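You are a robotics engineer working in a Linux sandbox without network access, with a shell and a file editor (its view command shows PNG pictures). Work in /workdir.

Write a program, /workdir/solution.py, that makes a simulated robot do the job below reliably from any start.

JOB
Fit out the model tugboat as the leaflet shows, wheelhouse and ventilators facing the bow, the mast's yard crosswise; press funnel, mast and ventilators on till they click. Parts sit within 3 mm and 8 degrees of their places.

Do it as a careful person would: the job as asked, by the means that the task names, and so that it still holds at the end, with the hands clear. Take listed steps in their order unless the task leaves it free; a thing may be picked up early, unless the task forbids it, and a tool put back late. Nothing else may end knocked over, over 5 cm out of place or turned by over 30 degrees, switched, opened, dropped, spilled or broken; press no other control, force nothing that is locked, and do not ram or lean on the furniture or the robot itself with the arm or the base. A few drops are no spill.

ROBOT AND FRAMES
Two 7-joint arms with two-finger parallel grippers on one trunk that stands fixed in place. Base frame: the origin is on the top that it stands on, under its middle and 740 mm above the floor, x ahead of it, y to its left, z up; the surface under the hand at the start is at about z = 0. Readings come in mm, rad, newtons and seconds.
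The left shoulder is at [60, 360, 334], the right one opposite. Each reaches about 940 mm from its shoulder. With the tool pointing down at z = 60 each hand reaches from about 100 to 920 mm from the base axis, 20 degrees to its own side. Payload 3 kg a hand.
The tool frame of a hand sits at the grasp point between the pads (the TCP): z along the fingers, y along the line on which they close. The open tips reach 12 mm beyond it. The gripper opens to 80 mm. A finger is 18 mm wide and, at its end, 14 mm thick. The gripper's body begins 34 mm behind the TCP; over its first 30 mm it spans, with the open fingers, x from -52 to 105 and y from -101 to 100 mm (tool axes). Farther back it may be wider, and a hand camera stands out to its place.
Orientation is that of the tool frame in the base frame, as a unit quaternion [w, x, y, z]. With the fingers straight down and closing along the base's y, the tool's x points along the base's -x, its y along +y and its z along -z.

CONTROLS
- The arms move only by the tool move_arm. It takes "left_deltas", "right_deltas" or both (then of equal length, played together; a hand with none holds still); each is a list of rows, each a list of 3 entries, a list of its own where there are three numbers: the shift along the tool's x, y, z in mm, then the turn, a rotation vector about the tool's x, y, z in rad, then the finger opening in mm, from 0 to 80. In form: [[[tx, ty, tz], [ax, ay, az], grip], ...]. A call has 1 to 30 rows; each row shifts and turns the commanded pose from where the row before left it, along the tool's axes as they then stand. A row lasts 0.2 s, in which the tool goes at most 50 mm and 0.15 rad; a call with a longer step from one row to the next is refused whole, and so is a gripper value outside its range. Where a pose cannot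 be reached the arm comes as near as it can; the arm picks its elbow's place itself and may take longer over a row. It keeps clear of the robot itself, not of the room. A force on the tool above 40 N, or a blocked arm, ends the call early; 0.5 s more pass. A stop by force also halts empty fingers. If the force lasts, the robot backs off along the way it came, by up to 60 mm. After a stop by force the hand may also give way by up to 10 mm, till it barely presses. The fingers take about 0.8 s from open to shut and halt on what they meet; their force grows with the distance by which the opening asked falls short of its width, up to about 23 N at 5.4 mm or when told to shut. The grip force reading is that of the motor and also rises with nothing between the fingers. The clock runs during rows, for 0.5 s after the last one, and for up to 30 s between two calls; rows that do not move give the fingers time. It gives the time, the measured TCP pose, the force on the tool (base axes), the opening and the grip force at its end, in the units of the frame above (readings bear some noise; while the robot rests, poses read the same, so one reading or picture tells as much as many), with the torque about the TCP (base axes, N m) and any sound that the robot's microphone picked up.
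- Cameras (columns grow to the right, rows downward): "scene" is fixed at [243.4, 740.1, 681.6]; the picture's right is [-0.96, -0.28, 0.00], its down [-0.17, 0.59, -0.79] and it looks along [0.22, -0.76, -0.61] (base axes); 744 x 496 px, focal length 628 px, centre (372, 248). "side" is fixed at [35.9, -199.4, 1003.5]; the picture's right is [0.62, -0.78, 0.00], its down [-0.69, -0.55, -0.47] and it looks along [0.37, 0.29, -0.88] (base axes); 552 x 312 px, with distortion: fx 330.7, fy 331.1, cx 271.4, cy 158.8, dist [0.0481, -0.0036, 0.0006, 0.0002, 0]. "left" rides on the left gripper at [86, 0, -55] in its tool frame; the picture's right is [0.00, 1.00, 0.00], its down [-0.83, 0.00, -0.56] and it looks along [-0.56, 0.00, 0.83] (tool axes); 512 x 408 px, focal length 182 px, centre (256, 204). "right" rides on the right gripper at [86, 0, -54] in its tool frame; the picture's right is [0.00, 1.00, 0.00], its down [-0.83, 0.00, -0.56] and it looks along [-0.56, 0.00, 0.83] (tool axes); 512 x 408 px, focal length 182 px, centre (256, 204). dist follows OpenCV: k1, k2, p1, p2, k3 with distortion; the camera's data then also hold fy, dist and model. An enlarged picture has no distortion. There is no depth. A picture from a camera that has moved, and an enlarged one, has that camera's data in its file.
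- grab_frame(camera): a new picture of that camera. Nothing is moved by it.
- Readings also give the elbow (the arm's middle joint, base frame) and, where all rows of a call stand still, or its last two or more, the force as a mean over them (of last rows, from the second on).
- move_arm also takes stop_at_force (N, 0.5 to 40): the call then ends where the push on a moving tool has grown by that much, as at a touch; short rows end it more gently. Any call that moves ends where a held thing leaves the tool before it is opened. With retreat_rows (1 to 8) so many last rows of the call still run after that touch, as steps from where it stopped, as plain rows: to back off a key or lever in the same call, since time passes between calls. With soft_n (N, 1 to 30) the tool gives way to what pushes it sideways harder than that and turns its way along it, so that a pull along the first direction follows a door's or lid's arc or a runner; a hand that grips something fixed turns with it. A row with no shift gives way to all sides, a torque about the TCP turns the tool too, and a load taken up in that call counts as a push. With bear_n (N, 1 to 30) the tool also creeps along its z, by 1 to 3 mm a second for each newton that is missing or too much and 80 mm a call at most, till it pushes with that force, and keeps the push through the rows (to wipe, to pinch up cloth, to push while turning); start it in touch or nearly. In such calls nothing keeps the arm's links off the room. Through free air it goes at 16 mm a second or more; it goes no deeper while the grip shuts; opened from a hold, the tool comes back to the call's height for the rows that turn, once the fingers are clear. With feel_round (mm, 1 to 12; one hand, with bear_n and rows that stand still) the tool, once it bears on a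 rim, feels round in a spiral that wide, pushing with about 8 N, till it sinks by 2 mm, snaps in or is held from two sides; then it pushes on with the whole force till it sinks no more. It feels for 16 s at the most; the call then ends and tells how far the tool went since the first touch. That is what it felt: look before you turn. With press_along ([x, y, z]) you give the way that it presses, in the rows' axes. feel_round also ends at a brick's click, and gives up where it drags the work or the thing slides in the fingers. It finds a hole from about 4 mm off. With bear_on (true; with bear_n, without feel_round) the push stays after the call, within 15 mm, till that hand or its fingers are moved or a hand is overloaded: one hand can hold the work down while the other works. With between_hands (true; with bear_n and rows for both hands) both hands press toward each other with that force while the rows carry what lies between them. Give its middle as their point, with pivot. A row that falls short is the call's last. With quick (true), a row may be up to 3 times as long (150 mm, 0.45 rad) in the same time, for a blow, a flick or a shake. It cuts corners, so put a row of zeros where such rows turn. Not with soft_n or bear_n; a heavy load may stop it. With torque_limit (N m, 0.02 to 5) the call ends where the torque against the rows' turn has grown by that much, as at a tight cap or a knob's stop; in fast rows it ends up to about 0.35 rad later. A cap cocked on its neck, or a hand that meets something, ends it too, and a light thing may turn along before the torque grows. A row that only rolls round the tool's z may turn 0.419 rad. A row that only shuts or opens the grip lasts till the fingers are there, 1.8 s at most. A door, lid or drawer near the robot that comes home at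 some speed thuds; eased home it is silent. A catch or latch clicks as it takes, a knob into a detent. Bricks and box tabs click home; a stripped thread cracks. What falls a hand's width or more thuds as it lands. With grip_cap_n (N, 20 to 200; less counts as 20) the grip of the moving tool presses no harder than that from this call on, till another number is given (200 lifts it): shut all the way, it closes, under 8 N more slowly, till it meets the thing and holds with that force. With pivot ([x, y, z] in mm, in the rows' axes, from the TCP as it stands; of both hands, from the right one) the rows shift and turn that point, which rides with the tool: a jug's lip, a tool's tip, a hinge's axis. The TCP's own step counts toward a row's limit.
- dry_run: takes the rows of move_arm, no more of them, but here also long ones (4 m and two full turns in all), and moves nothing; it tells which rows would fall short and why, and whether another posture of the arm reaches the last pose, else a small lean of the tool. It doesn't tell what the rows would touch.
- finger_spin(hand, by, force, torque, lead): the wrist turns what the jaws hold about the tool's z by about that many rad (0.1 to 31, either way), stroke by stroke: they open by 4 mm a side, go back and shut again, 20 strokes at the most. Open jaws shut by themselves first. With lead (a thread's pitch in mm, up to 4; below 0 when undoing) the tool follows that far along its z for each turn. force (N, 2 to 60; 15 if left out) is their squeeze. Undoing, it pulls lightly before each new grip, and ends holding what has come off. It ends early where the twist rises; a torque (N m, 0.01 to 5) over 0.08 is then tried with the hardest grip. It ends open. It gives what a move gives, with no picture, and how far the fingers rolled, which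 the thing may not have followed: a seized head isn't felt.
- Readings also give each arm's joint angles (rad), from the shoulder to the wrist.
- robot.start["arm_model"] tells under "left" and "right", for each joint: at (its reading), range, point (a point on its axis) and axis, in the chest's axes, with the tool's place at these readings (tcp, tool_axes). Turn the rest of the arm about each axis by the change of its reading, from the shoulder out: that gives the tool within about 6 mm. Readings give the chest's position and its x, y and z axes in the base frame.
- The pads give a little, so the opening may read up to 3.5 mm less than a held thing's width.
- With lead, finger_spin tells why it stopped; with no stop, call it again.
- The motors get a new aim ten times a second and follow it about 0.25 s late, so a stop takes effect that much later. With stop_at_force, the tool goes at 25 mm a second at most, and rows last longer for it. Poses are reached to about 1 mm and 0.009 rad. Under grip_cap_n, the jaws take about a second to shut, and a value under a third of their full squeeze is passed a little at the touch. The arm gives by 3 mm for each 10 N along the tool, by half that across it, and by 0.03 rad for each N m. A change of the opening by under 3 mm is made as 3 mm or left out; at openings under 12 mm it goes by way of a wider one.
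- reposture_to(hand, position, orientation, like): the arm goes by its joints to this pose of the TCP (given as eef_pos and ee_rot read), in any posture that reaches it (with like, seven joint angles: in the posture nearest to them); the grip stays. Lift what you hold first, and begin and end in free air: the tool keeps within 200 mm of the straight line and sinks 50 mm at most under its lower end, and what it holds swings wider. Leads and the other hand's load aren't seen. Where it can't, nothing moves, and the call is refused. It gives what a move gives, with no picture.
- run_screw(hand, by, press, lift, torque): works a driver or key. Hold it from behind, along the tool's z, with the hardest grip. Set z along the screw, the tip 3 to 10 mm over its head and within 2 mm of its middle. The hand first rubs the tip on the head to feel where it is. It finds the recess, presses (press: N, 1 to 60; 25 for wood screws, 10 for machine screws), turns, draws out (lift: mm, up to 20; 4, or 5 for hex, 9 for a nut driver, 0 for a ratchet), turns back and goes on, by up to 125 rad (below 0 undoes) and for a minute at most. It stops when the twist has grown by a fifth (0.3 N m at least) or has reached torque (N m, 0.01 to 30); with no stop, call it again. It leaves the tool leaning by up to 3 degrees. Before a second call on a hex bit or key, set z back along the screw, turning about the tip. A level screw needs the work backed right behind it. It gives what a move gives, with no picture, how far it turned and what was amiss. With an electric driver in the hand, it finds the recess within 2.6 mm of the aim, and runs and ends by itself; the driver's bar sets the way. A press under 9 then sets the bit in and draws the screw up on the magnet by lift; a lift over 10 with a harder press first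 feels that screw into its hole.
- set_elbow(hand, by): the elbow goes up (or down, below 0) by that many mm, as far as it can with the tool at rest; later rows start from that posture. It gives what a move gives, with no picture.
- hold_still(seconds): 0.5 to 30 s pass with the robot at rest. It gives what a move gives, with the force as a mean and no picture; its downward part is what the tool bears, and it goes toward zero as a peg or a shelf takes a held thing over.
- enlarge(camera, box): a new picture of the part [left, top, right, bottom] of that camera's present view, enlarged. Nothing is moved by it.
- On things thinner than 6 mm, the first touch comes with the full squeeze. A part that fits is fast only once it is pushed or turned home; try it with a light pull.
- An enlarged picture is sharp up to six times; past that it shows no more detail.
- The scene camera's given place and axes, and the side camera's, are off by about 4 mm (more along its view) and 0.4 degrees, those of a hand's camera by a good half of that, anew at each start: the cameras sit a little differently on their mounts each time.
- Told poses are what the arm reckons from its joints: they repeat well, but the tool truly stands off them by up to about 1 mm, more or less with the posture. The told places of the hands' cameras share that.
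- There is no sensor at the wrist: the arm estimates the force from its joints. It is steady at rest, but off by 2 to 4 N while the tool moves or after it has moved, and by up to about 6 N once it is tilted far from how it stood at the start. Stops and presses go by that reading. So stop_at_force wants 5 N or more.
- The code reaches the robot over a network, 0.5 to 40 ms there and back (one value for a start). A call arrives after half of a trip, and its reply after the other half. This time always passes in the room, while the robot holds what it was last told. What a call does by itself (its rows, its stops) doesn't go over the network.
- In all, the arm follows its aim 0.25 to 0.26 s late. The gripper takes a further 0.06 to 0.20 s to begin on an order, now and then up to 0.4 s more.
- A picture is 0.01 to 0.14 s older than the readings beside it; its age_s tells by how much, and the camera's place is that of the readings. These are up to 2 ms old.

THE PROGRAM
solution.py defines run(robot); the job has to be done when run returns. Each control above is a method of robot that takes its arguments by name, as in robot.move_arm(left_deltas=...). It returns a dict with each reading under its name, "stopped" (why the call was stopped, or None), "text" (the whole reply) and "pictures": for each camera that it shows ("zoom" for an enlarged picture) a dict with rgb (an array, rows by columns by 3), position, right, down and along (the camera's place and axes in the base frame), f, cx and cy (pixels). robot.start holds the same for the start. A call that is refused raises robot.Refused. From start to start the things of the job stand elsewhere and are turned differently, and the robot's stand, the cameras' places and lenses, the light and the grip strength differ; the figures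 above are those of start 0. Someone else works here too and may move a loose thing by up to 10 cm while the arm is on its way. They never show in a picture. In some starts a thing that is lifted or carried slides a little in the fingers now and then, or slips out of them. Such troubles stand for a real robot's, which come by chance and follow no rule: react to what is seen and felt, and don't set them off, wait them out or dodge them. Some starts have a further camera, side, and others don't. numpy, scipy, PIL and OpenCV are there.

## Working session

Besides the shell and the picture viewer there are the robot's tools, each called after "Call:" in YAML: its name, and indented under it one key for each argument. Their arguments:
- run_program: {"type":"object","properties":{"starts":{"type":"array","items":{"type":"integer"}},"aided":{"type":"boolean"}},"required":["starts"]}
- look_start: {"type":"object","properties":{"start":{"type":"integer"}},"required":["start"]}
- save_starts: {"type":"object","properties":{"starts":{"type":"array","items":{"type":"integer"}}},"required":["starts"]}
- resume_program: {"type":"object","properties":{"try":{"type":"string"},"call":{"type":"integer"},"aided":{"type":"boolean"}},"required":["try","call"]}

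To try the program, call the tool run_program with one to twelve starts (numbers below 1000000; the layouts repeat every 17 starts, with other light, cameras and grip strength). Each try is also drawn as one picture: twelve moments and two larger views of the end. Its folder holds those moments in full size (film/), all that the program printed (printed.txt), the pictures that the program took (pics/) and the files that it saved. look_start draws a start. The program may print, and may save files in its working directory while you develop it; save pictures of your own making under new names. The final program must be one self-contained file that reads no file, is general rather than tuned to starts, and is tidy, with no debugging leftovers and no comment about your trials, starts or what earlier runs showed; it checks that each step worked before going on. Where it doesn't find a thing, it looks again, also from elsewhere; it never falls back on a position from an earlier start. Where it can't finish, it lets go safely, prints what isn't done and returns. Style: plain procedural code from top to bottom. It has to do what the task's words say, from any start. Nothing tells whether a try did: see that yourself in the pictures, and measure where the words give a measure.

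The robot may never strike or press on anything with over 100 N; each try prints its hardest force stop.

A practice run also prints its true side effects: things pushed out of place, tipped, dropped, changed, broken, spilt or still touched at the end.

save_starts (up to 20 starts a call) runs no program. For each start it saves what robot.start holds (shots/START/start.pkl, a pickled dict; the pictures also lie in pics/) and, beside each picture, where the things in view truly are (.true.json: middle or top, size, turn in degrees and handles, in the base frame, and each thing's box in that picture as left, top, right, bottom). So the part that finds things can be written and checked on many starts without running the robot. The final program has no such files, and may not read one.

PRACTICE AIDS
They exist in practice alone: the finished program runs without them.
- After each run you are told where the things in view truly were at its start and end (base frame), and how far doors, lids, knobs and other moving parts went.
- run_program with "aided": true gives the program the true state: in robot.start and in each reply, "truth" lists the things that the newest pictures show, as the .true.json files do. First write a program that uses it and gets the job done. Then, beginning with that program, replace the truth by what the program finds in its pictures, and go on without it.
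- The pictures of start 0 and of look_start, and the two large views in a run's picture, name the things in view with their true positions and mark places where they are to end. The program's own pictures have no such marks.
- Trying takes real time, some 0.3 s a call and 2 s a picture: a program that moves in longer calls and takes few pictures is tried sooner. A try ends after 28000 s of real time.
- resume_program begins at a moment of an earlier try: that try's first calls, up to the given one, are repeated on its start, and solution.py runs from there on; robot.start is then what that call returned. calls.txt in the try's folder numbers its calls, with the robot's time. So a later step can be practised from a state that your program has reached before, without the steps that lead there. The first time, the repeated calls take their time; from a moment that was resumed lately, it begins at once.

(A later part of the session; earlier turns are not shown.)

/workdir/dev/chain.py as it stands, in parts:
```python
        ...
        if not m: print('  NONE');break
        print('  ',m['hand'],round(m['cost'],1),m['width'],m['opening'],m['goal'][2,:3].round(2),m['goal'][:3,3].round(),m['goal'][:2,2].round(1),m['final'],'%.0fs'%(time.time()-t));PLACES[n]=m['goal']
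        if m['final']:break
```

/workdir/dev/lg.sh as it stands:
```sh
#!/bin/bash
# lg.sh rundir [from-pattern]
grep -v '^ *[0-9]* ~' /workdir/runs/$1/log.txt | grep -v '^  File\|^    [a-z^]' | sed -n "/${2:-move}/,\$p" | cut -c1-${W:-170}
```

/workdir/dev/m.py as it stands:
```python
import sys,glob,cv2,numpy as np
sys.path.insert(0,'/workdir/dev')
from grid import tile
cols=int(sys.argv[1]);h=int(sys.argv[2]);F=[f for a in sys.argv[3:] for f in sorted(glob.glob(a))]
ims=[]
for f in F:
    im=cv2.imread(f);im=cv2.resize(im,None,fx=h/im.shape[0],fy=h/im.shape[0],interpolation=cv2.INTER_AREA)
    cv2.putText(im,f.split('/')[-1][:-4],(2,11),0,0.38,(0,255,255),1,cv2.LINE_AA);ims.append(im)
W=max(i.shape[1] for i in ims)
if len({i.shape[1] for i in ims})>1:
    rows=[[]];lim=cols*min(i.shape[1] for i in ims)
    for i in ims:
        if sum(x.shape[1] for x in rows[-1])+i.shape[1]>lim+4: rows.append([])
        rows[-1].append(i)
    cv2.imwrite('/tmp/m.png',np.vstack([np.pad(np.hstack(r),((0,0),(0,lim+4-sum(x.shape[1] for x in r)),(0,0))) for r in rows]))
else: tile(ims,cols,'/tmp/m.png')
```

```bash
cd /workdir; W=200 dev/lg.sh 019_start4 "move deckhouse" | grep -v "home_in\|in hand\|grasp off\| carrier [dh]" | sed "s/'grasp.*'width'/w/; s/'goal.*'hand'//; s/'opening'/o/" | cut -c1-165 | head -110
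```

```text
 300 move deckhouse {'cost': '0.51', w: '52', o: '66', : 'right', 'final': 'True'}
 308 before taking 0.68 0.64 [0.6 -1.1 0.0|-0.0 -0.0 0.0]
 311 near deckhouse 0.83 [-0.9 -0.1 -1.8|-0.5 0.4 -0.0]
 351 ! mov r t253.5 [409.8 -48.3 92.0|125.5 -125.3 5.5] F [1.8 0.7 1.3] g 51.60 {'stop_at_force': 8} row 10 (right hand): the force on the tool changed by as much as
 351 down [ 0.21 -0.06  0.48]
 353 pressed False [ 0.21 -0.06  0.48] [-0.1 -0.2 0.5|0.1 0.0 -0.0]
 357 carrier after 0.90 [0.1 -0.2 -0.2|0.1 -0.0 -0.0]
 357 after deckhouse 0.86 0.64 0.12 0.54
 359 move wheelhouse {'cost': '0.38', w: '40', o: '54', : 'left', 'final': 'True'}
 380 before taking 0.68 0.38 [0.8 -0.3 0.0|0.0 -0.0 -0.0]
 383 near wheelhouse 0.73 [-0.2 0.0 -1.3|-0.3 -0.4 0.1]
 432 down [-0.16 -0.54 -0.74]
 433 pressed False [-0.16 -0.54 -0.74] [-0.6 0.1 -0.7|-0.2 0.1 0.1]
 438 carrier after 0.88 [0.2 -0.2 0.2|0.1 -0.1 -0.1]
 438 after wheelhouse 0.75 0.38 1.29 0.37
 440 move funnel {'cost': '1.76', w: '28', o: '42', : 'left', 'final': 'True'}
 450 before taking 0.87 0.53 [-0.0 0.3 2.7|-0.0 -0.0 0.0]
 453 near funnel 0.89 [0.3 0.4 -0.0|0.2 0.0 0.4]
 495 ! mov l t356.6 [407.7 -62.6 156.5|-109.8 -79.6 -58.6] F [ 1.5 -1.1  0.1] g 26.40 {'stop_at_force': 8} row 10 (left hand): the force on the tool changed by as mu
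 495 down [-0.49 -0.71  2.12]
 500 ! mov l t359.5 [408.0 -62.9 155.3|-109.6 -79.6 -58.7] F [ 1.1  0.7 15.5] g 26.40 {'bear_n': 14}  heard: snap
 501 pressed True [-0.19 -1.01  0.92] [-0.7 -0.3 1.0|0.1 -0.2 0.3]
 507 carrier after 0.95 [-0.9 -0.4 0.1|-0.0 -0.1 0.1]
 507 after funnel 0.85 0.28 1.12 0.23
 508 move vent 1 {'cost': '3.37', w: '13', o: '18', : 'right', 'final': 'True'}
 527 ! refused right [224.9 232.8 225.9|92.9 137.2 -25.0] [ 0.59  0.79  1.    1.52 -0.65  1.58 -3.39] from [ 0.4   0.33  0.75  1.83 -0.49  1.54 -2.6 ]
 536 before taking 0.91 0.49 [-0.0 0.3 0.6|0.0 0.0 0.0]
 538 near vent 1 0.93 [0.4 -0.1 0.2|0.1 -0.7 0.2]
 587 ! mov r t425.9 [396.5 -106.7 116.9|-77.1 -87.6 -53.9] F [ 0.9 -0.6  0.5] g 11.90 {'stop_at_force': 8} row 10 (right hand): the force on the tool changed by as m
 587 down [0.61 0.14 0.72]
 592 ! mov r t428.8 [396.3 -106.8 115.6|-76.7 -87.5 -54.2] F [-2.2 -1.6 14.2] g 11.90 {'bear_n': 14}  heard: snap
 593 pressed True [ 0.41  0.04 -0.58] [0.2 -0.4 -0.5|-0.1 -0.5 -0.1]
 597 carrier after 0.89 [-0.0 0.1 -0.2|-0.1 0.1 0.3]
 597 after vent 1 0.87 0.57 0.32 0.47
 600 move vent 2 {'cost': '1.45', w: '13', o: '27', : 'left', 'final': 'False'}
 616 before taking 0.94 0.65 [0.0 -1.1 1.2|0.0 0.0 -0.0]
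 619 near vent 2 0.97 [0.8 0.2 -0.3|0.0 -0.8 0.2]
 647 ! mov l t474.3 [253.5 -39.7 22.6|-153.9 -88.2 -4.1] F [-1.2  1.4  1. ] g 11.90 {'stop_at_force': 6} row 9 (left hand): the force on the tool changed by as much 
 659 inspect vent 2 0.57 [248.7 -47.7 17.1|-45.0 81.5 45.1]
 664 move vent 2 {'cost': '1.53', w: '13', o: '27', : 'left', 'final': 'False'}
 675 before taking 0.91 0.26 [0.0 0.2 -0.0|-0.1 0.0 0.0]
 678 near vent 2 0.95 [1.0 0.0 -0.3|0.0 -1.1 -0.1]
 719 ! mov l t520.3 [253.8 -37.9 23.0|-153.7 -88.1 -5.3] F [1.2 0.4 0. ] g 11.90 {'stop_at_force': 6} row 8 (left hand): the force on the tool changed by as much as 
 731 inspect vent 2 0.55 [248.3 -45.6 17.1|-45.1 81.5 45.0]
 736 move vent 2 {'cost': '1.54', w: '13', o: '27', : 'left', 'final': 'False'}
 746 before taking 0.91 0.28 [-0.0 0.2 -0.1|-0.0 -0.0 0.0]
 749 near vent 2 0.95 [1.1 0.1 -0.4|-0.0 -1.2 -0.1]
 777 ! mov l t566.9 [254.6 -38.8 22.4|-154.7 -87.0 -4.4] F [-0.4  0.2  0.7] g 11.90 {'stop_at_force': 6} row 8 (left hand): the force on the tool changed by as much 
 786 inspect vent 2 0.58 [250.7 -47.9 17.1|-47.8 80.5 47.6]
 792 move vent 2 {'cost': '1.52', w: '13', o: '27', : 'left', 'final': 'False'}
 799 before taking 0.92 0.27 [-0.0 0.1 0.1|-0.0 -0.0 -0.0]
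 801 near vent 2 0.95 [1.0 0.1 -0.4|0.1 -1.3 0.1]
 844 inspect vent 2 0.54 [248.7 -47.1 17.1|-46.3 81.1 46.3]
 850 move vent 2 {'cost': '1.53', w: '13', o: '27', : 'left', 'final': 'False'}
 863 before taking 0.92 0.31 [0.0 0.0 0.2|-0.1 -0.0 0.0]
 866 near vent 2 0.96 [0.8 0.0 -0.2|0.0 -1.1 -0.0]
 911 ! mov l t664.2 [253.7 -39.0 23.3|-153.1 -87.3 -4.8] F [-2.1  0.5  1.1] g 11.90 {'stop_at_force': 6} row 8 (left hand): the force on the tool changed by as much 
 925 inspect vent 2 0.54 [249.5 -46.6 17.1|-46.4 81.1 46.2]
 931 move vent 2 {'cost': '1.53', w: '13', o: '27', : 'left', 'final': 'False'}
 942 before taking 0.91 0.31 [-0.0 0.2 -0.1|-0.1 -0.0 -0.0]
 945 near vent 2 0.96 [1.0 0.0 -0.3|0.0 -1.2 -0.1]
 972 ! mov l t712.2 [253.3 -40.3 23.3|-154.2 -87.2 -5.0] F [1.1 1.6 0.3] g 11.90 {'stop_at_force': 6} row 8 (left hand): the force on the tool changed by as much as 
 983 inspect vent 2 0.54 [249.5 -47.3 17.1|-46.4 81.0 46.2]
 990 move vent 2 {'cost': '1.52', w: '13', o: '27', : 'left', 'final': 'False'}
1002 before taking 0.93 0.26 [-0.0 0.1 -0.1|-0.1 -0.0 -0.0]
1005 near vent 2 0.96 [0.9 0.1 -0.2|0.1 -1.2 0.0]
1044 ! mov l t761.8 [253.6 -38.8 22.5|-153.8 -87.7 -5.3] F [-0.8  0.   0.9] g 11.90 {'stop_at_force': 6} row 8 (left hand): the force on the tool changed by as much 
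1055 inspect vent 2 0.56 [248.2 -46.8 17.1|-45.3 81.5 45.0]
1063 move vent 2 {'cost': '1.53', w: '13', o: '27', : 'left', 'final': 'False'}
1073 before taking 0.91 0.32 [-0.0 0.1 -0.0|-0.1 -0.0 -0.0]
1076 near vent 2 0.95 [0.9 0.1 -0.3|0.1 -1.2 0.1]
1111 ! mov l t809.8 [253.6 -38.2 23.5|-153.7 -88.6 -5.0] F [-1.1  0.7  0.9] g 11.90 {'stop_at_force': 6} row 8 (left hand): the force on the tool changed by as much 
1124 inspect vent 2 0.53 [249.1 -46.7 17.2|-46.5 81.1 46.2]
1130 move vent 2 {'cost': '1.52', w: '13', o: '27', : 'left', 'final': 'False'}
1144 before taking 0.92 0.25 [-0.0 0.3 -0.1|-0.1 -0.0 -0.0]
1148 near vent 2 0.96 [0.9 0.1 -0.3|0.0 -1.3 0.0]
1188 ! mov l t858.8 [253.1 -39.5 24.8|-153.9 -87.0 -5.1] F [-1.1  0.9  2.7] g 11.90 {'stop_at_force': 6} row 8 (left hand): the force on the tool changed by as much 
1202 inspect vent 2 0.54 [249.2 -47.0 17.1|-46.3 81.0 46.1]
1208 move vent 2 {'cost': '1.53', w: '13', o: '27', : 'left', 'final': 'False'}
1222 before taking 0.93 0.30 [-0.0 0.3 -0.2|-0.1 -0.0 0.0]
1226 near vent 2 0.96 [1.0 0.0 -0.2|0.1 -1.0 0.1]
1270 ! mov l t909.0 [253.6 -39.7 22.8|-154.5 -86.9 -5.0] F [-2.3 -0.9  0.4] g 11.90 {'stop_at_force': 6} row 8 (left hand): the force on the tool changed by as much 
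1274 move winch {'cost': '1.04', w: '34', o: '48', : 'left', 'final': 'True'}
1281 before taking 0.74 0.62 [0.5 -0.4 0.0|-0.0 0.0 0.1]
1285 near winch 0.83 [0.4 -0.1 -0.2|0.0 -1.4 0.0]
1350 down [ 0.23 -0.2  -0.43]
1351 pressed False [ 0.23 -0.2  -0.43] [-0.1 -0.2 -0.4|0.1 -0.2 0.0]
1357 carrier after 0.94 [0.0 0.1 -0.1|0.0 0.0 0.0]
1357 after winch 0.76 0.70 0.87 1.21
1360 move lifeboat {'cost': '0.60', w: '24', o: '38', : 'left', 'final': 'True'}
1370 before taking 0.96 0.75 [-0.3 1.4 0.0|0.0 0.0 -0.1]
1374 near lifeboat 0.98 [0.0 0.4 -0.1|0.7 -0.1 -0.0]
1416 down [ 0.45 -0.19 -0.71]
1417 pressed False [ 0.45 -0.19 -0.71] [-0.2 -0.4 -0.6|-0.1 0.0 -0.3]
1422 carrier after 0.98 [-0.0 -0.1 0.2|-0.0 -0.0 0.0]
1422 after lifeboat 0.96 0.79 0.31 0.90
1424 move mast {'cost': '2.38', w: '12.50', o: '26.50', : 'left', 'final': 'True'}
1438 before taking 0.84 0.43 [-0.2 -1.5 1.2|-0.1 0.0 -0.0]
1442 near mast 0.87 [0.5 0.2 0.4|-0.1 -0.8 -0.2]
1493 ! mov l t1039.2 [410.8 52.2 112.9|78.9 -82.6 59.6] F [-1.8  2.9  5.3] g 11.00 {'stop_at_force': 8} row 5 (left hand): the force on the tool changed by as much a
1493 down [ 0.66  0.39 10.  ]
1507 ! mov l t1044.3 [410.6 55.0 105.3|78.4 -81.9 59.2] F [-3.2  4.7  5.2] g 11.00 {'bear_n': 10, 'feel_round': 3} row 12 (left hand): it sank and bears again, or is
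1522 ! mov l t1050.1 [410.4 55.2 104.0|78.1 -81.8 59.4] F [-5.5  5.5 17.8] g 11.00 {'bear_n': 19}  heard: snap
1523 pressed True [0.26 3.39 1.1 ] [-2.4 -0.1 -0.1|-0.5 -1.2 -0.5]
1530 carrier after 0.88 [2.9 -0.0 1.4|-0.1 1.0 -0.0]
1530 after mast 0.53 0.25 13.89 1.06
1559 inspect mast 0.30 [408.2 44.9 80.0|0.6 0.2 -90.1]
1601 leaflet 0.90 [177.1 32.3 -0.0|0.0 0.0 -1.3]
1706 leaflet 0.92 [177.4 33.4 0.0|0.0 0.0 -1.2]
1805 leaflet 0.00 [160.0 -80.0 0.0|0.0 0.0 0.0]
```

```bash
cd /workdir; cat > dev/lg.sh <<'E'
#!/bin/bash
# lg.sh rundir [from-pattern]
grep -v '^ *[0-9]* ~' /workdir/runs/$1/log.txt | grep -v '^  File\|^    [a-z^]' | sed -n "/${2:-move}/,\$p" | grep -v "home_in\|grasp off" | grep -v "${X:-in hand\| carrier [dha]\| near \|before tak}" | sed "s/'grasp.*'width'/w/; s/'goal.*'hand'//; s/'opening'/o/; s/'//g; s/row [0-9]* ([a-z]* hand): //; s/the force on the tool changed.*/touch/" | cut -c1-${W:-150}
E
dev/lg.sh 019_start2 "no way" | awk '!/winch/ || n++<8' | head -60; grep -n "40 N\|above" runs/019_start[25]/log.txt | cut -c1-250 | head
```

```text
 274 ! no way right 2 35 35 [192.2 92.1 85.2|124.1 -94.2 36.6] [ 1.38  0.46 -0.    2.09 -0.27  1.12 -0.29]
 274 SETBACK deckhouse the arm does not get there
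 284 inspect deckhouse 0.77 [201.7 51.9 9.3|-0.2 0.3 -74.2]
 285 move deckhouse {cost: 1.51, w: 52, o: 66, : left, final: True}
 355 down [ 0.18 -0.21  0.25]
 356 pressed False [ 0.18 -0.21  0.25] [-0.2 -0.2 0.3|0.0 -0.0 -0.0]
 363 after deckhouse 0.83 0.75 0.10 0.34
 364 move wheelhouse {cost: 0.62, w: 40, o: 54, : left, final: True}
 418 down [ 0.13 -0.24 -0.8 ]
 419 pressed False [ 0.13 -0.24 -0.8 ] [-0.4 -0.2 -0.8|-0.1 0.4 -0.3]
 424 after wheelhouse 0.75 0.35 1.43 0.42
 428 move funnel {cost: 3.34, w: 28, o: 42, : right, final: True}
 496 ! mov r t364.3 [359.6 -63.3 145.6|-75.4 -75.8 -64.7] F [3.9 1.1 0.3] g 26.60 {stop_at_force: 8} touch
 496 down [-0.4   0.03  7.6 ]
 541 ! mov r t387.9 [359.5 -64.0 137.5|-76.4 -74.6 -66.4] F [ 3.2  0.3 18. ] g 26.60 {bear_n: 19}  heard: snap
 542 pressed True [-0.5  -0.67 -0.5 ] [-0.3 0.1 0.4|-0.1 -0.1 -1.7]
 547 after funnel 0.89 0.67 0.51 0.18
 552 move vent 1 {cost: 1.46, w: 13, o: 27, : right, final: False}
 600 ! mov r t431.5 [257.1 93.3 23.6|152.0 -89.8 5.7] F [0.3 0.3 0.7] g 12.20 {stop_at_force: 6} touch
 612 inspect vent 1 0.49 [260.9 84.5 17.6|-91.0 53.3 90.0]
 613 move vent 1 {cost: 3.09, w: 13, o: 27, : right, final: True}
 675 ! mov r t489.3 [374.7 -104.5 119.7|-90.7 -90.0 -53.1] F [1.2 0.6 0.7] g 12.20 {stop_at_force: 8} touch
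 675 down [0.02 0.04 1.1 ]
 681 ! mov r t492.2 [374.8 -104.8 118.5|-90.3 -89.9 -53.4] F [-1.  -1.  13.3] g 12.20 {bear_n: 14}  heard: snap
 682 pressed True [ 0.12 -0.26 -0.1 ] [-0.2 -0.1 -0.5|0.1 -0.0 0.1]
 689 after vent 1 0.87 0.75 0.23 0.56
 691 move vent 2 None
 716 ! mov r t517.9 [273.0 -15.1 36.1|41.2 155.1 -7.3] F [-0.1 -1.5  0.2] g 0.00 {stop_at_force: 5} touch
 716 drag vent 2 [273.1 -15.1 36.0|41.5 155.1 -7.3] [-60.62  35.     0.  ] 0.06
 720 ! mov r t521.7 [236.8 6.1 23.8|41.4 155.0 -7.5] F [-0.5  0.3 -0.1] g 0.70 {bear_n: 4} the force on the tool passed its limit at 40 N (the reading
 732 inspect vent 2 0.13 [209.0 22.0 10.4|14.8 -1.5 -89.4]
 757 leaflet 0.90 [162.2 -45.2 0.0|0.0 0.0 -0.9]
 777 inspect vent 2 0.48 [264.9 -30.6 17.1|-35.9 84.7 35.8]
 780 move vent 2 None
 797 drag vent 2 [274.5 -17.5 36.1|41.5 155.1 -7.3] [-60.62  35.     0.  ] -2.37
 812 inspect vent 2 0.14 [208.3 8.4 9.9|3.9 7.6 88.7]
 837 leaflet 0.91 [162.3 -45.2 0.0|0.0 0.0 -1.0]
 863 inspect vent 2 0.49 [225.6 47.3 17.1|-47.5 80.5 47.2]
 867 move vent 2 {cost: 1.56, w: 13, o: 27, : left, final: False}
 896 SETBACK vent 2 it is no longer there
 923 inspect vent 2 0.49 [225.4 47.0 17.0|-47.2 80.5 47.4]
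 927 move vent 2 {cost: 1.56, w: 13, o: 27, : left, final: False}
 948 SETBACK vent 2 it is no longer there
 964 inspect vent 2 0.51 [225.6 47.2 17.2|-47.7 80.7 47.1]
 968 move vent 2 {cost: 1.56, w: 13, o: 27, : left, final: False}
 991 SETBACK vent 2 it is no longer there
 998 mount left [ 86.01   0.24 -53.68] 0.53
 998 board [304.38 -58.83   0.  ] -0.00 hull 324.66 [359.39 -58.41  76.  ] 0.01 0.69
1011 mount right [ 87.78   0.73 -56.17] 0.49
1012 board [303.16 -56.2    0.  ] 0.00 hull 317.97 [358.33 -56.79  76.  ] 0.00 0.66
1038 leaflet 0.90 [162.6 -45.3 0.0|0.0 0.0 -1.0]
1054 inspect lifeboat 0.82 [226.1 -303.8 9.2|-1.3 0.1 135.4]
1106 inspect winch 0.57 [276.2 -129.0 9.1|0.6 -1.0 -104.9]
1109 ! refused left [257.1 -277.7 139.7|166.3 68.9 -0.0] [ 1.25  0.59  0.02  1.74 -0.01  0.81 -1.08] from [ 1.17  0.53 -0.01  1.78 -0.13  1.16 -0.34]
1120 inspect mast 0.63 [344.2 -288.5 16.9|19.7 -90.7 10.3]
1154 inspect vent 2 0.44 [225.8 47.1 17.2|-47.5 80.7 47.2]
1168 inspect vent 2 0.48 [225.7 46.9 17.0|-47.2 80.5 47.4]
1172 move vent 2 {cost: 1.61, w: 13, o: 27, : left, final: False}
1199 SETBACK vent 2 it is no longer there
1223 inspect vent 2 0.50 [225.9 47.0 17.1|-47.4 80.6 47.2]
runs/019_start2/log.txt:359: 720 ! mov r t521.7 [236.8 6.1 23.8|41.4 155.0 -7.5] F [-0.5  0.3 -0.1] g 0.70 {'bear_n': 4} row 17 (right hand): the force on the tool passed its limit at 40 N (the readings are from afte 
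runs/019_start2/log.txt:1191:2491 ! rep l t1815.8 [348.6 -41.5 183.2|173.8 34.9 -16.4] F [-1.4 -1.1  1.5] g 30.20  stopped (left hand): the force on the tool passed its limit at 40 N (the readings are from afte 
runs/019_start5/log.txt:696:1347 ! rep l t966.0 [441.5 282.4 419.5|0.7 -179.2 1.3] F [ 1.5  0.3 -1.2] g 79.80  stopped (left hand): the force on the tool passed its limit at 40 N (the readings are from afte 
```

```bash
cd /workdir; sed -n '352,361p' runs/019_start2/log.txt | cut -c1-170; grep -B3 -m1 "SETBACK vent 2 it is no" runs/019_start2/log.txt | cut -c1-170; grep -B6 -m1 "no way" runs/019_start2/log.txt | cut -c1-170;  grep -B12 -m1 "SETBACK winch it is not" runs/019_start2/log.txt | cut -c1-170; sed -n '1183,1200p' runs/019_start2/log.txt | cut -c1-200; tail -12 runs/019_start2/log.txt | cut -c1-150; echo; sed -n '690,699p' runs/019_start5/log.txt | cut -c1-170
```

```text
 709 ~ mov r t511.4 [272.8 -16.3 95.3|41.9 155.0 -7.5] F [ 0.  -0.2 -0.1] g 21.20   
 710 ~ mov r t512.7 [272.7 -16.3 95.3|41.9 155.0 -7.3] F [ 0.  -0.2 -0.2] g 0.00   
 711 before taking 0.89 0.21 [0.0 0.6 1.0|-0.1 -0.0 0.0]
 714 ~ mov r t515.5 [273.2 -15.3 46.1|41.9 155.0 -7.3] F [0.6 0.9 0.3] g 0.00   
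 714 home_in [-0.2 -0.1 0.0|0.1 0.1 0.2]
 716 ! mov r t517.9 [273.0 -15.1 36.1|41.2 155.1 -7.3] F [-0.1 -1.5  0.2] g 0.00 {'stop_at_force': 5} row 9 (right hand): the force on the tool changed by as much as was 
 716 drag vent 2 [273.1 -15.1 36.0|41.5 155.1 -7.3] [-60.62  35.     0.  ] 0.06
 720 ! mov r t521.7 [236.8 6.1 23.8|41.4 155.0 -7.5] F [-0.5  0.3 -0.1] g 0.70 {'bear_n': 4} row 17 (right hand): the force on the tool passed its limit at 40 N (the read
 722 ~ mov r t523.7 [236.7 5.3 73.7|41.2 155.1 -7.5] F [-0.3 -0.9 -0.8] g 0.00   
 724 ~ mov r t525.2 [236.9 6.2 103.2|41.4 155.2 -7.3] F [ 0.4 -0.8 -1.4] g 0.00   
 894 ~ rep l t676.6 [208.2 16.6 126.6|-135.3 -79.5 -42.8] F [-0.5  0.3  1.1] g 26.60   
 895 ~ mov l t677.7 [209.4 17.0 82.1|-135.0 -79.3 -42.4] F [1.4 0.2 0.4] g 26.60   
 896 before taking 0.96 0.09 [0.0 -0.0 0.7|0.2 0.0 -0.0]
 896 SETBACK vent 2 it is no longer there
 263 inspect vent 2 0.75 [261.8 -27.3 17.0|-33.7 85.1 33.5]
 265 move deckhouse {'cost': '1.46', 'grasp': '[-3.2 0.0 17.1|172.7 -0.0 50.6]', 'width': '52', 'opening': '66', 'goal': '[359.2 -48.5 75.9|0.0 0.0 89.8]', 'hand': 'right
 270 ~ mov r t202.8 [279.9 45.0 134.1|61.7 -148.8 11.1] F [-0.3 -1.1  1. ] g 65.90   
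 271 ~ mov r t203.7 [279.5 44.8 149.7|61.7 -148.8 11.1] F [ 1.1 -0.8 -1.2] g 65.90   
 272 ~ rep r t205.2 [192.1 92.8 235.2|124.1 -94.1 36.9] F [ 2.   1.3 -1. ] g 65.90   
 274 ~ mov r t206.9 [191.8 91.9 159.0|124.0 -94.3 36.7] F [1.9 0.6 0.2] g 65.90   
 274 ! no way right 2 35 35 [192.2 92.1 85.2|124.1 -94.2 36.6] [ 1.38  0.46 -0.    2.09 -0.27  1.12 -0.29]
1611 ~ mov l t1198.3 [248.4 -121.3 97.0|172.3 -23.0 33.5] F [1.3 0.1 0.6] g 29.90   
1612 before taking 0.70 0.57 [0.4 -0.1 0.0|0.0 0.0 0.3]
1616 ~ mov l t1201.1 [263.5 -125.3 62.2|172.5 -22.5 33.5] F [-1.1 -1.2  1. ] g 29.90 {'stop_at_force': 8}  
1616 near winch 0.77 [-0.5 0.0 -0.6|0.5 0.9 -0.2]
1618 ~ mov l t1202.0 [263.3 -126.5 58.8|172.9 -22.6 34.3] F [-1.4  0.3  0.8] g 29.90   
1619 ~ mov l t1202.7 [263.7 -126.8 58.6|172.8 -22.6 34.3] F [-1.1  0.9  0.9] g 29.90   
1620 ~ mov l t1203.5 [263.7 -125.9 58.8|173.3 -22.8 34.4] F [-0.1  0.5  1.5] g 29.90   
1620 home_in [-0.1 -0.3 -0.2|0.3 -0.2 -0.0]
1625 ~ mov l t1207.0 [275.2 -128.4 32.0|172.7 -23.3 34.8] F [0.5 0.3 2. ] g 29.90 {'stop_at_force': 8}  
1625 grasp off [0.5 -0.5 1.0|-0.1 0.2 0.3]
1628 ~ mov l t1208.4 [275.2 -128.3 31.9|172.7 -23.3 34.8] F [0.5 0.3 2.5] g 21.20   
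1630 ~ mov l t1209.7 [275.2 -128.3 31.9|172.7 -23.3 34.8] F [0.6 0.2 2.4] g 30.20   
1630 SETBACK winch it is not between the fingers as it should be
2478 ~ rep r t1804.2 [386.7 -53.9 273.6|44.6 -160.4 1.2] F [ 1.5 -1.  -0.1] g 79.60   
2480 ~ rep r t1805.7 [395.7 -263.2 356.6|23.8 -171.8 -3.0] F [ 0.8 -0.9 -0.8] g 79.60   
2481 ~ rep r t1807.2 [304.8 -410.0 379.8|0.4 -180.0 -0.0] F [ 0.6 -1.  -1.2] g 79.60   
2482 ~ mov r t1807.9 [304.8 -410.2 379.7|0.5 180.0 0.0] F [ 0.3 -0.7 -1.1] g 79.60   
2483 ~ mov r t1809.2 [304.9 -409.4 530.7|0.4 -180.0 -0.0] F [ 0.1 -0.1 -0.9] g 79.60   
2485 ~ mov l t1810.7 [304.5 408.4 380.0|0.5 179.9 0.4] F [-1.2 -0.3 -0.5] g 30.20   
2487 ~ rep l t1812.7 [398.5 230.9 333.6|101.7 145.6 -22.4] F [-0.5  0.7  0.2] g 30.20   
2489 ~ rep l t1814.5 [382.2 29.3 230.1|161.2 71.7 -22.8] F [-2.1 -0.2  0.6] g 30.20   
2491 ! rep l t1815.8 [348.6 -41.5 183.2|173.8 34.9 -16.4] F [-1.4 -1.1  1.5] g 30.20  stopped (left hand): the force on the tool passed its limit at 40 N (the readings are from afte 
2491 ! no way left 2 35 35 [275.6 -129.2 103.7|-178.3 24.2 -0.0] [ 1.85  0.45 -0.66  2.26  0.5   0.58 -2.6 ]
2491 SETBACK winch the arm does not get there
2496 move lifeboat {'cost': '0.45', 'grasp': '[0.0 -0.2 24.0|-121.4 121.4 11.9]', 'width': '24', 'opening': '38', 'goal': '[188.0 -55.7 9.0|0.0 0.0 30.0]', 'hand': 'left', 'final': 'False'}
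2504 ~ mov l t1821.8 [348.8 -41.2 183.3|173.9 35.1 -16.4] F [-0.9  0.8  0.3] g 38.20   
2505 ~ rep l t1823.2 [316.5 -173.2 158.2|170.6 50.6 -8.7] F [-0.6 -0.7  0.2] g 38.20   
2505 ! refused left [234.8 -293.9 116.8|161.3 67.3 -15.3] [ 1.23  0.62  0.07  1.78  0.21  0.65 -1.24] from [ 1.26  0.36 -0.16  2.07  0.24  0.71 -1.64]
2506 ~ mov l t1824.4 [300.4 -205.1 148.0|168.2 54.5 -9.2] F [-0.8  1.6  0.4] g 38.20   
2507 ~ mov l t1825.6 [280.0 -236.8 137.3|166.5 58.2 -10.1] F [-1.3 -0.4 -0.3] g 38.20   
2508 ~ mov l t1826.7 [258.4 -265.7 128.0|164.1 62.7 -12.5] F [-1.2  1.   0.5] g 38.20   
  File "solution.py", line 632, in recognise
    return best_of(match(kind, start, views, others) for start in starts)
  File "solution.py", line 621, in best_of
    return max(matches, key=lambda scored: scored[0], default=(0, None))
  File "solution.py", line 632, in <genexpr>
    return best_of(match(kind, start, views, others) for start in starts)
                   ~~~~~^^^^^^^^^^^^^^^^^^^^^^^^^^^^
  File "solution.py", line 610, in match
    shape, bodies, ray = SHAPES[kind], [(GROUND, PLACES["board"])] + others, unit(views[0]["eye"] - pose[:3, 3])
                                                                                  ~~~~~^^^
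IndexError: list index out of range


1336 ~ mov r t958.7 [315.3 -488.8 310.0|-0.2 -174.8 0.4] F [1.9 1.6 1.4] g 79.90   
1340 ~ rep r t960.0 [304.9 -409.5 380.6|-0.2 179.7 -0.4] F [1.7 0.2 1.6] g 79.90   
1341 ~ mov r t960.7 [304.8 -410.4 379.1|-0.4 -179.9 -0.5] F [1.3 1.5 2.3] g 79.90   
1342 ~ mov r t962.1 [306.3 -409.9 530.0|0.4 -179.7 -0.0] F [0.6 1.6 2.3] g 79.90   
1343 ~ mov l t963.5 [305.5 408.8 380.0|-0.2 -179.8 -0.4] F [1.1 0.9 0.5] g 79.80   
1345 ~ rep l t965.0 [429.7 300.4 419.9|0.2 -179.3 0.9] F [ 0.8  1.9 -0.2] g 79.80   
1347 ! rep l t966.0 [441.5 282.4 419.5|0.7 -179.2 1.3] F [ 1.5  0.3 -1.2] g 79.80  stopped (left hand): the force on the tool passed its limit at 40 N (the readings are f
1347 ! no way left 3 35 -34.01 [315.5 -309.0 310.0|0.0 -175.0 0.0] [1.18 0.59 0.   1.28 0.08 1.31 1.16]
1348 ! rep l t966.9 [442.7 279.2 419.2|0.7 -179.2 1.1] F [ 1.3  1.6 -0.8] g 79.80  stopped (left hand): the arm was blocked; the commanded pose is now the measured one 
1348 ! no way left 2 -14.62 -34.06 [315.5 -309.0 310.0|-0.0 -175.0 0.0] [ 0.72  0.69  0.69  1.27 -0.34  1.34  1.37]
```

```bash
cd /workdir; ls runs/019_start2/*vent2* | head -12 | xargs -n1 basename | tr '\n' ' '; python dev/m.py 3 200 $(ls runs/019_start2/*vent2_inspect* | sed -n '1p;3p;5p') $(ls runs/019_start2/*vent2_take* | sed -n '1p;3p') $(ls runs/019_start4/*vent2_inspect* | sed -n '2p'); dev/lg.sh 019_start5 "move deck" | grep -v "pressed\|down" | head -42
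```

```text
s032_vent2_inspect.jpg s034_vent2_inspect.jpg s088_vent2_take.jpg s090_vent2_inspect.jpg s104_vent2_inspect.jpg s105_vent2_take.jpg s107_vent2_inspect.jpg s121_vent2_inspect.jpg s122_vent2_take.jpg s124_vent2_inspect.jpg s125_vent2_take.jpg s127_vent2_inspect.jpg  380 move deckhouse {cost: 3.40, w: 52, o: 57, : right, final: True}
 435 ! mov r t304.9 [360.2 -151.1 95.4|-115.6 -114.7 -21.6] F [0.5 2.  1.3] g 51.70 {stop_at_force: 8} touch
 440 after deckhouse 0.84 0.84 0.26 0.41
 441 move wheelhouse {cost: 0.69, w: 40, o: 54, : left, final: True}
 518 after wheelhouse 0.74 0.49 1.22 0.30
 523 move funnel {cost: 0.61, w: 28, o: 36, : right, final: False}
 572 ! mov r t404.3 [230.1 8.1 28.2|51.4 -165.0 20.2] F [3.3 1.6 2.2] g 26.70 {stop_at_force: 6} touch
 582 inspect funnel 0.78 [260.7 26.0 22.9|106.1 27.8 -103.1]
 584 move funnel {cost: 3.93, w: 28, o: 42, : right, final: True}
 589 ! no way right 0 35 35 [201.4 -16.6 87.3|-46.2 143.7 12.4] [-0.57  1.27  1.39  2.88 -2.21  1.34  1.83]
 589 SETBACK funnel the arm does not get there
 596 inspect funnel 0.78 [260.5 25.8 22.9|106.5 41.6 -111.5]
 599 move funnel {cost: 3.93, w: 28, o: 42, : left, final: True}
 666 ! mov l t481.4 [354.3 -157.2 143.5|-145.3 -5.3 -101.6] F [-0.4  0.4  0.7] g 26.70 {stop_at_force: 8} touch
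 682 ! mov l t490.1 [354.3 -157.7 142.2|-145.0 -5.7 -102.0] F [-2.8  5.  19.7] g 26.70 {bear_n: 19}  heard: snap
 689 after funnel 0.86 0.66 0.51 0.56
 690 move vent 1 {cost: 2.62, w: 13, o: 27, : right, final: True}
 693 ! refused left [454.0 108.5 319.8|-121.3 -90.1 -74.2] [ 0.85 -0.11  0.03  2.35 -0.95  1.31 -0.52] from [ 1.35  0.37  0.07  2.14 -1.43  1.26 -0.68
 764 ! mov r t553.1 [375.5 -205.9 117.7|-87.1 -88.7 -54.7] F [-3.5 -0.3 17. ] g 11.90 {bear_n: 19}  heard: snap
 768 after vent 1 0.87 0.66 0.19 0.37
 769 move vent 2 {cost: 3.38, w: 13, o: 27, : right, final: True}
 816 ! mov r t602.3 [345.3 -204.4 116.8|-84.4 -85.2 -59.1] F [-1.5  0.6  4.2] g 12.00 {stop_at_force: 8} touch
 826 ! mov r t608.1 [345.3 -204.7 115.4|-84.5 -85.2 -59.0] F [-3.7 -0.3 22.8] g 12.00 {bear_n: 19}  heard: snap
 831 after vent 2 0.83 0.61 0.46 1.21
 834 move winch {cost: 2.34, w: 16, o: 30, : left, final: False}
 905 ! mov l t662.0 [208.0 -58.2 33.6|-151.2 86.3 13.5] F [1.9 1.  1. ] g 14.80 {stop_at_force: 6} touch
 918 inspect winch 0.65 [207.6 -57.9 9.2|0.9 0.0 -149.8]
 919 move winch {cost: 0.91, w: 34, o: 48, : left, final: True}
 982 after winch 0.80 0.79 0.51 0.91
 985 move lifeboat {cost: 2.43, w: 60, o: 74, : left, final: True}
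1012 ! refused left [318.7 -347.6 193.5|-175.4 5.9 -6.5] [ 1.03  0.87  0.34  1.14 -0.38  1.23 -1.81] from [ 0.89  1.15  0.7   1.04 -0.67  0.97 -3.22]
1041 ! mov l t761.4 [359.9 -282.2 103.9|-121.6 -121.7 -13.3] F [0.6 0.9 0.3] g 58.20 {stop_at_force: 8} touch
1052 after lifeboat 0.71 0.59 4.30 4.83
1060 inspect lifeboat 0.64 [361.6 -280.4 76.4|-0.3 -0.2 90.1]
1063 move lifeboat {cost: 0.64, w: 24, o: 29, : left, final: True}
1081 ! mov l t790.5 [360.9 -280.8 104.3|180.0 0.2 0.0] F [0.3 0.1 0.2] g 29.30 {stop_at_force: 8} touch
1082 SETBACK lifeboat the fingers met something
1091 inspect lifeboat 0.80 [361.7 -281.8 75.6|-0.4 0.2 90.1]
1093 move lifeboat {cost: 0.54, w: 24, o: 29, : left, final: True}
1108 ! mov l t811.9 [362.2 -280.5 104.5|179.8 0.4 0.5] F [0.2 1.  0.4] g 29.30 {stop_at_force: 8} touch
1110 SETBACK lifeboat the fingers met something
1120 inspect lifeboat 0.81 [361.8 -281.7 75.8|-0.4 0.1 90.1]
```

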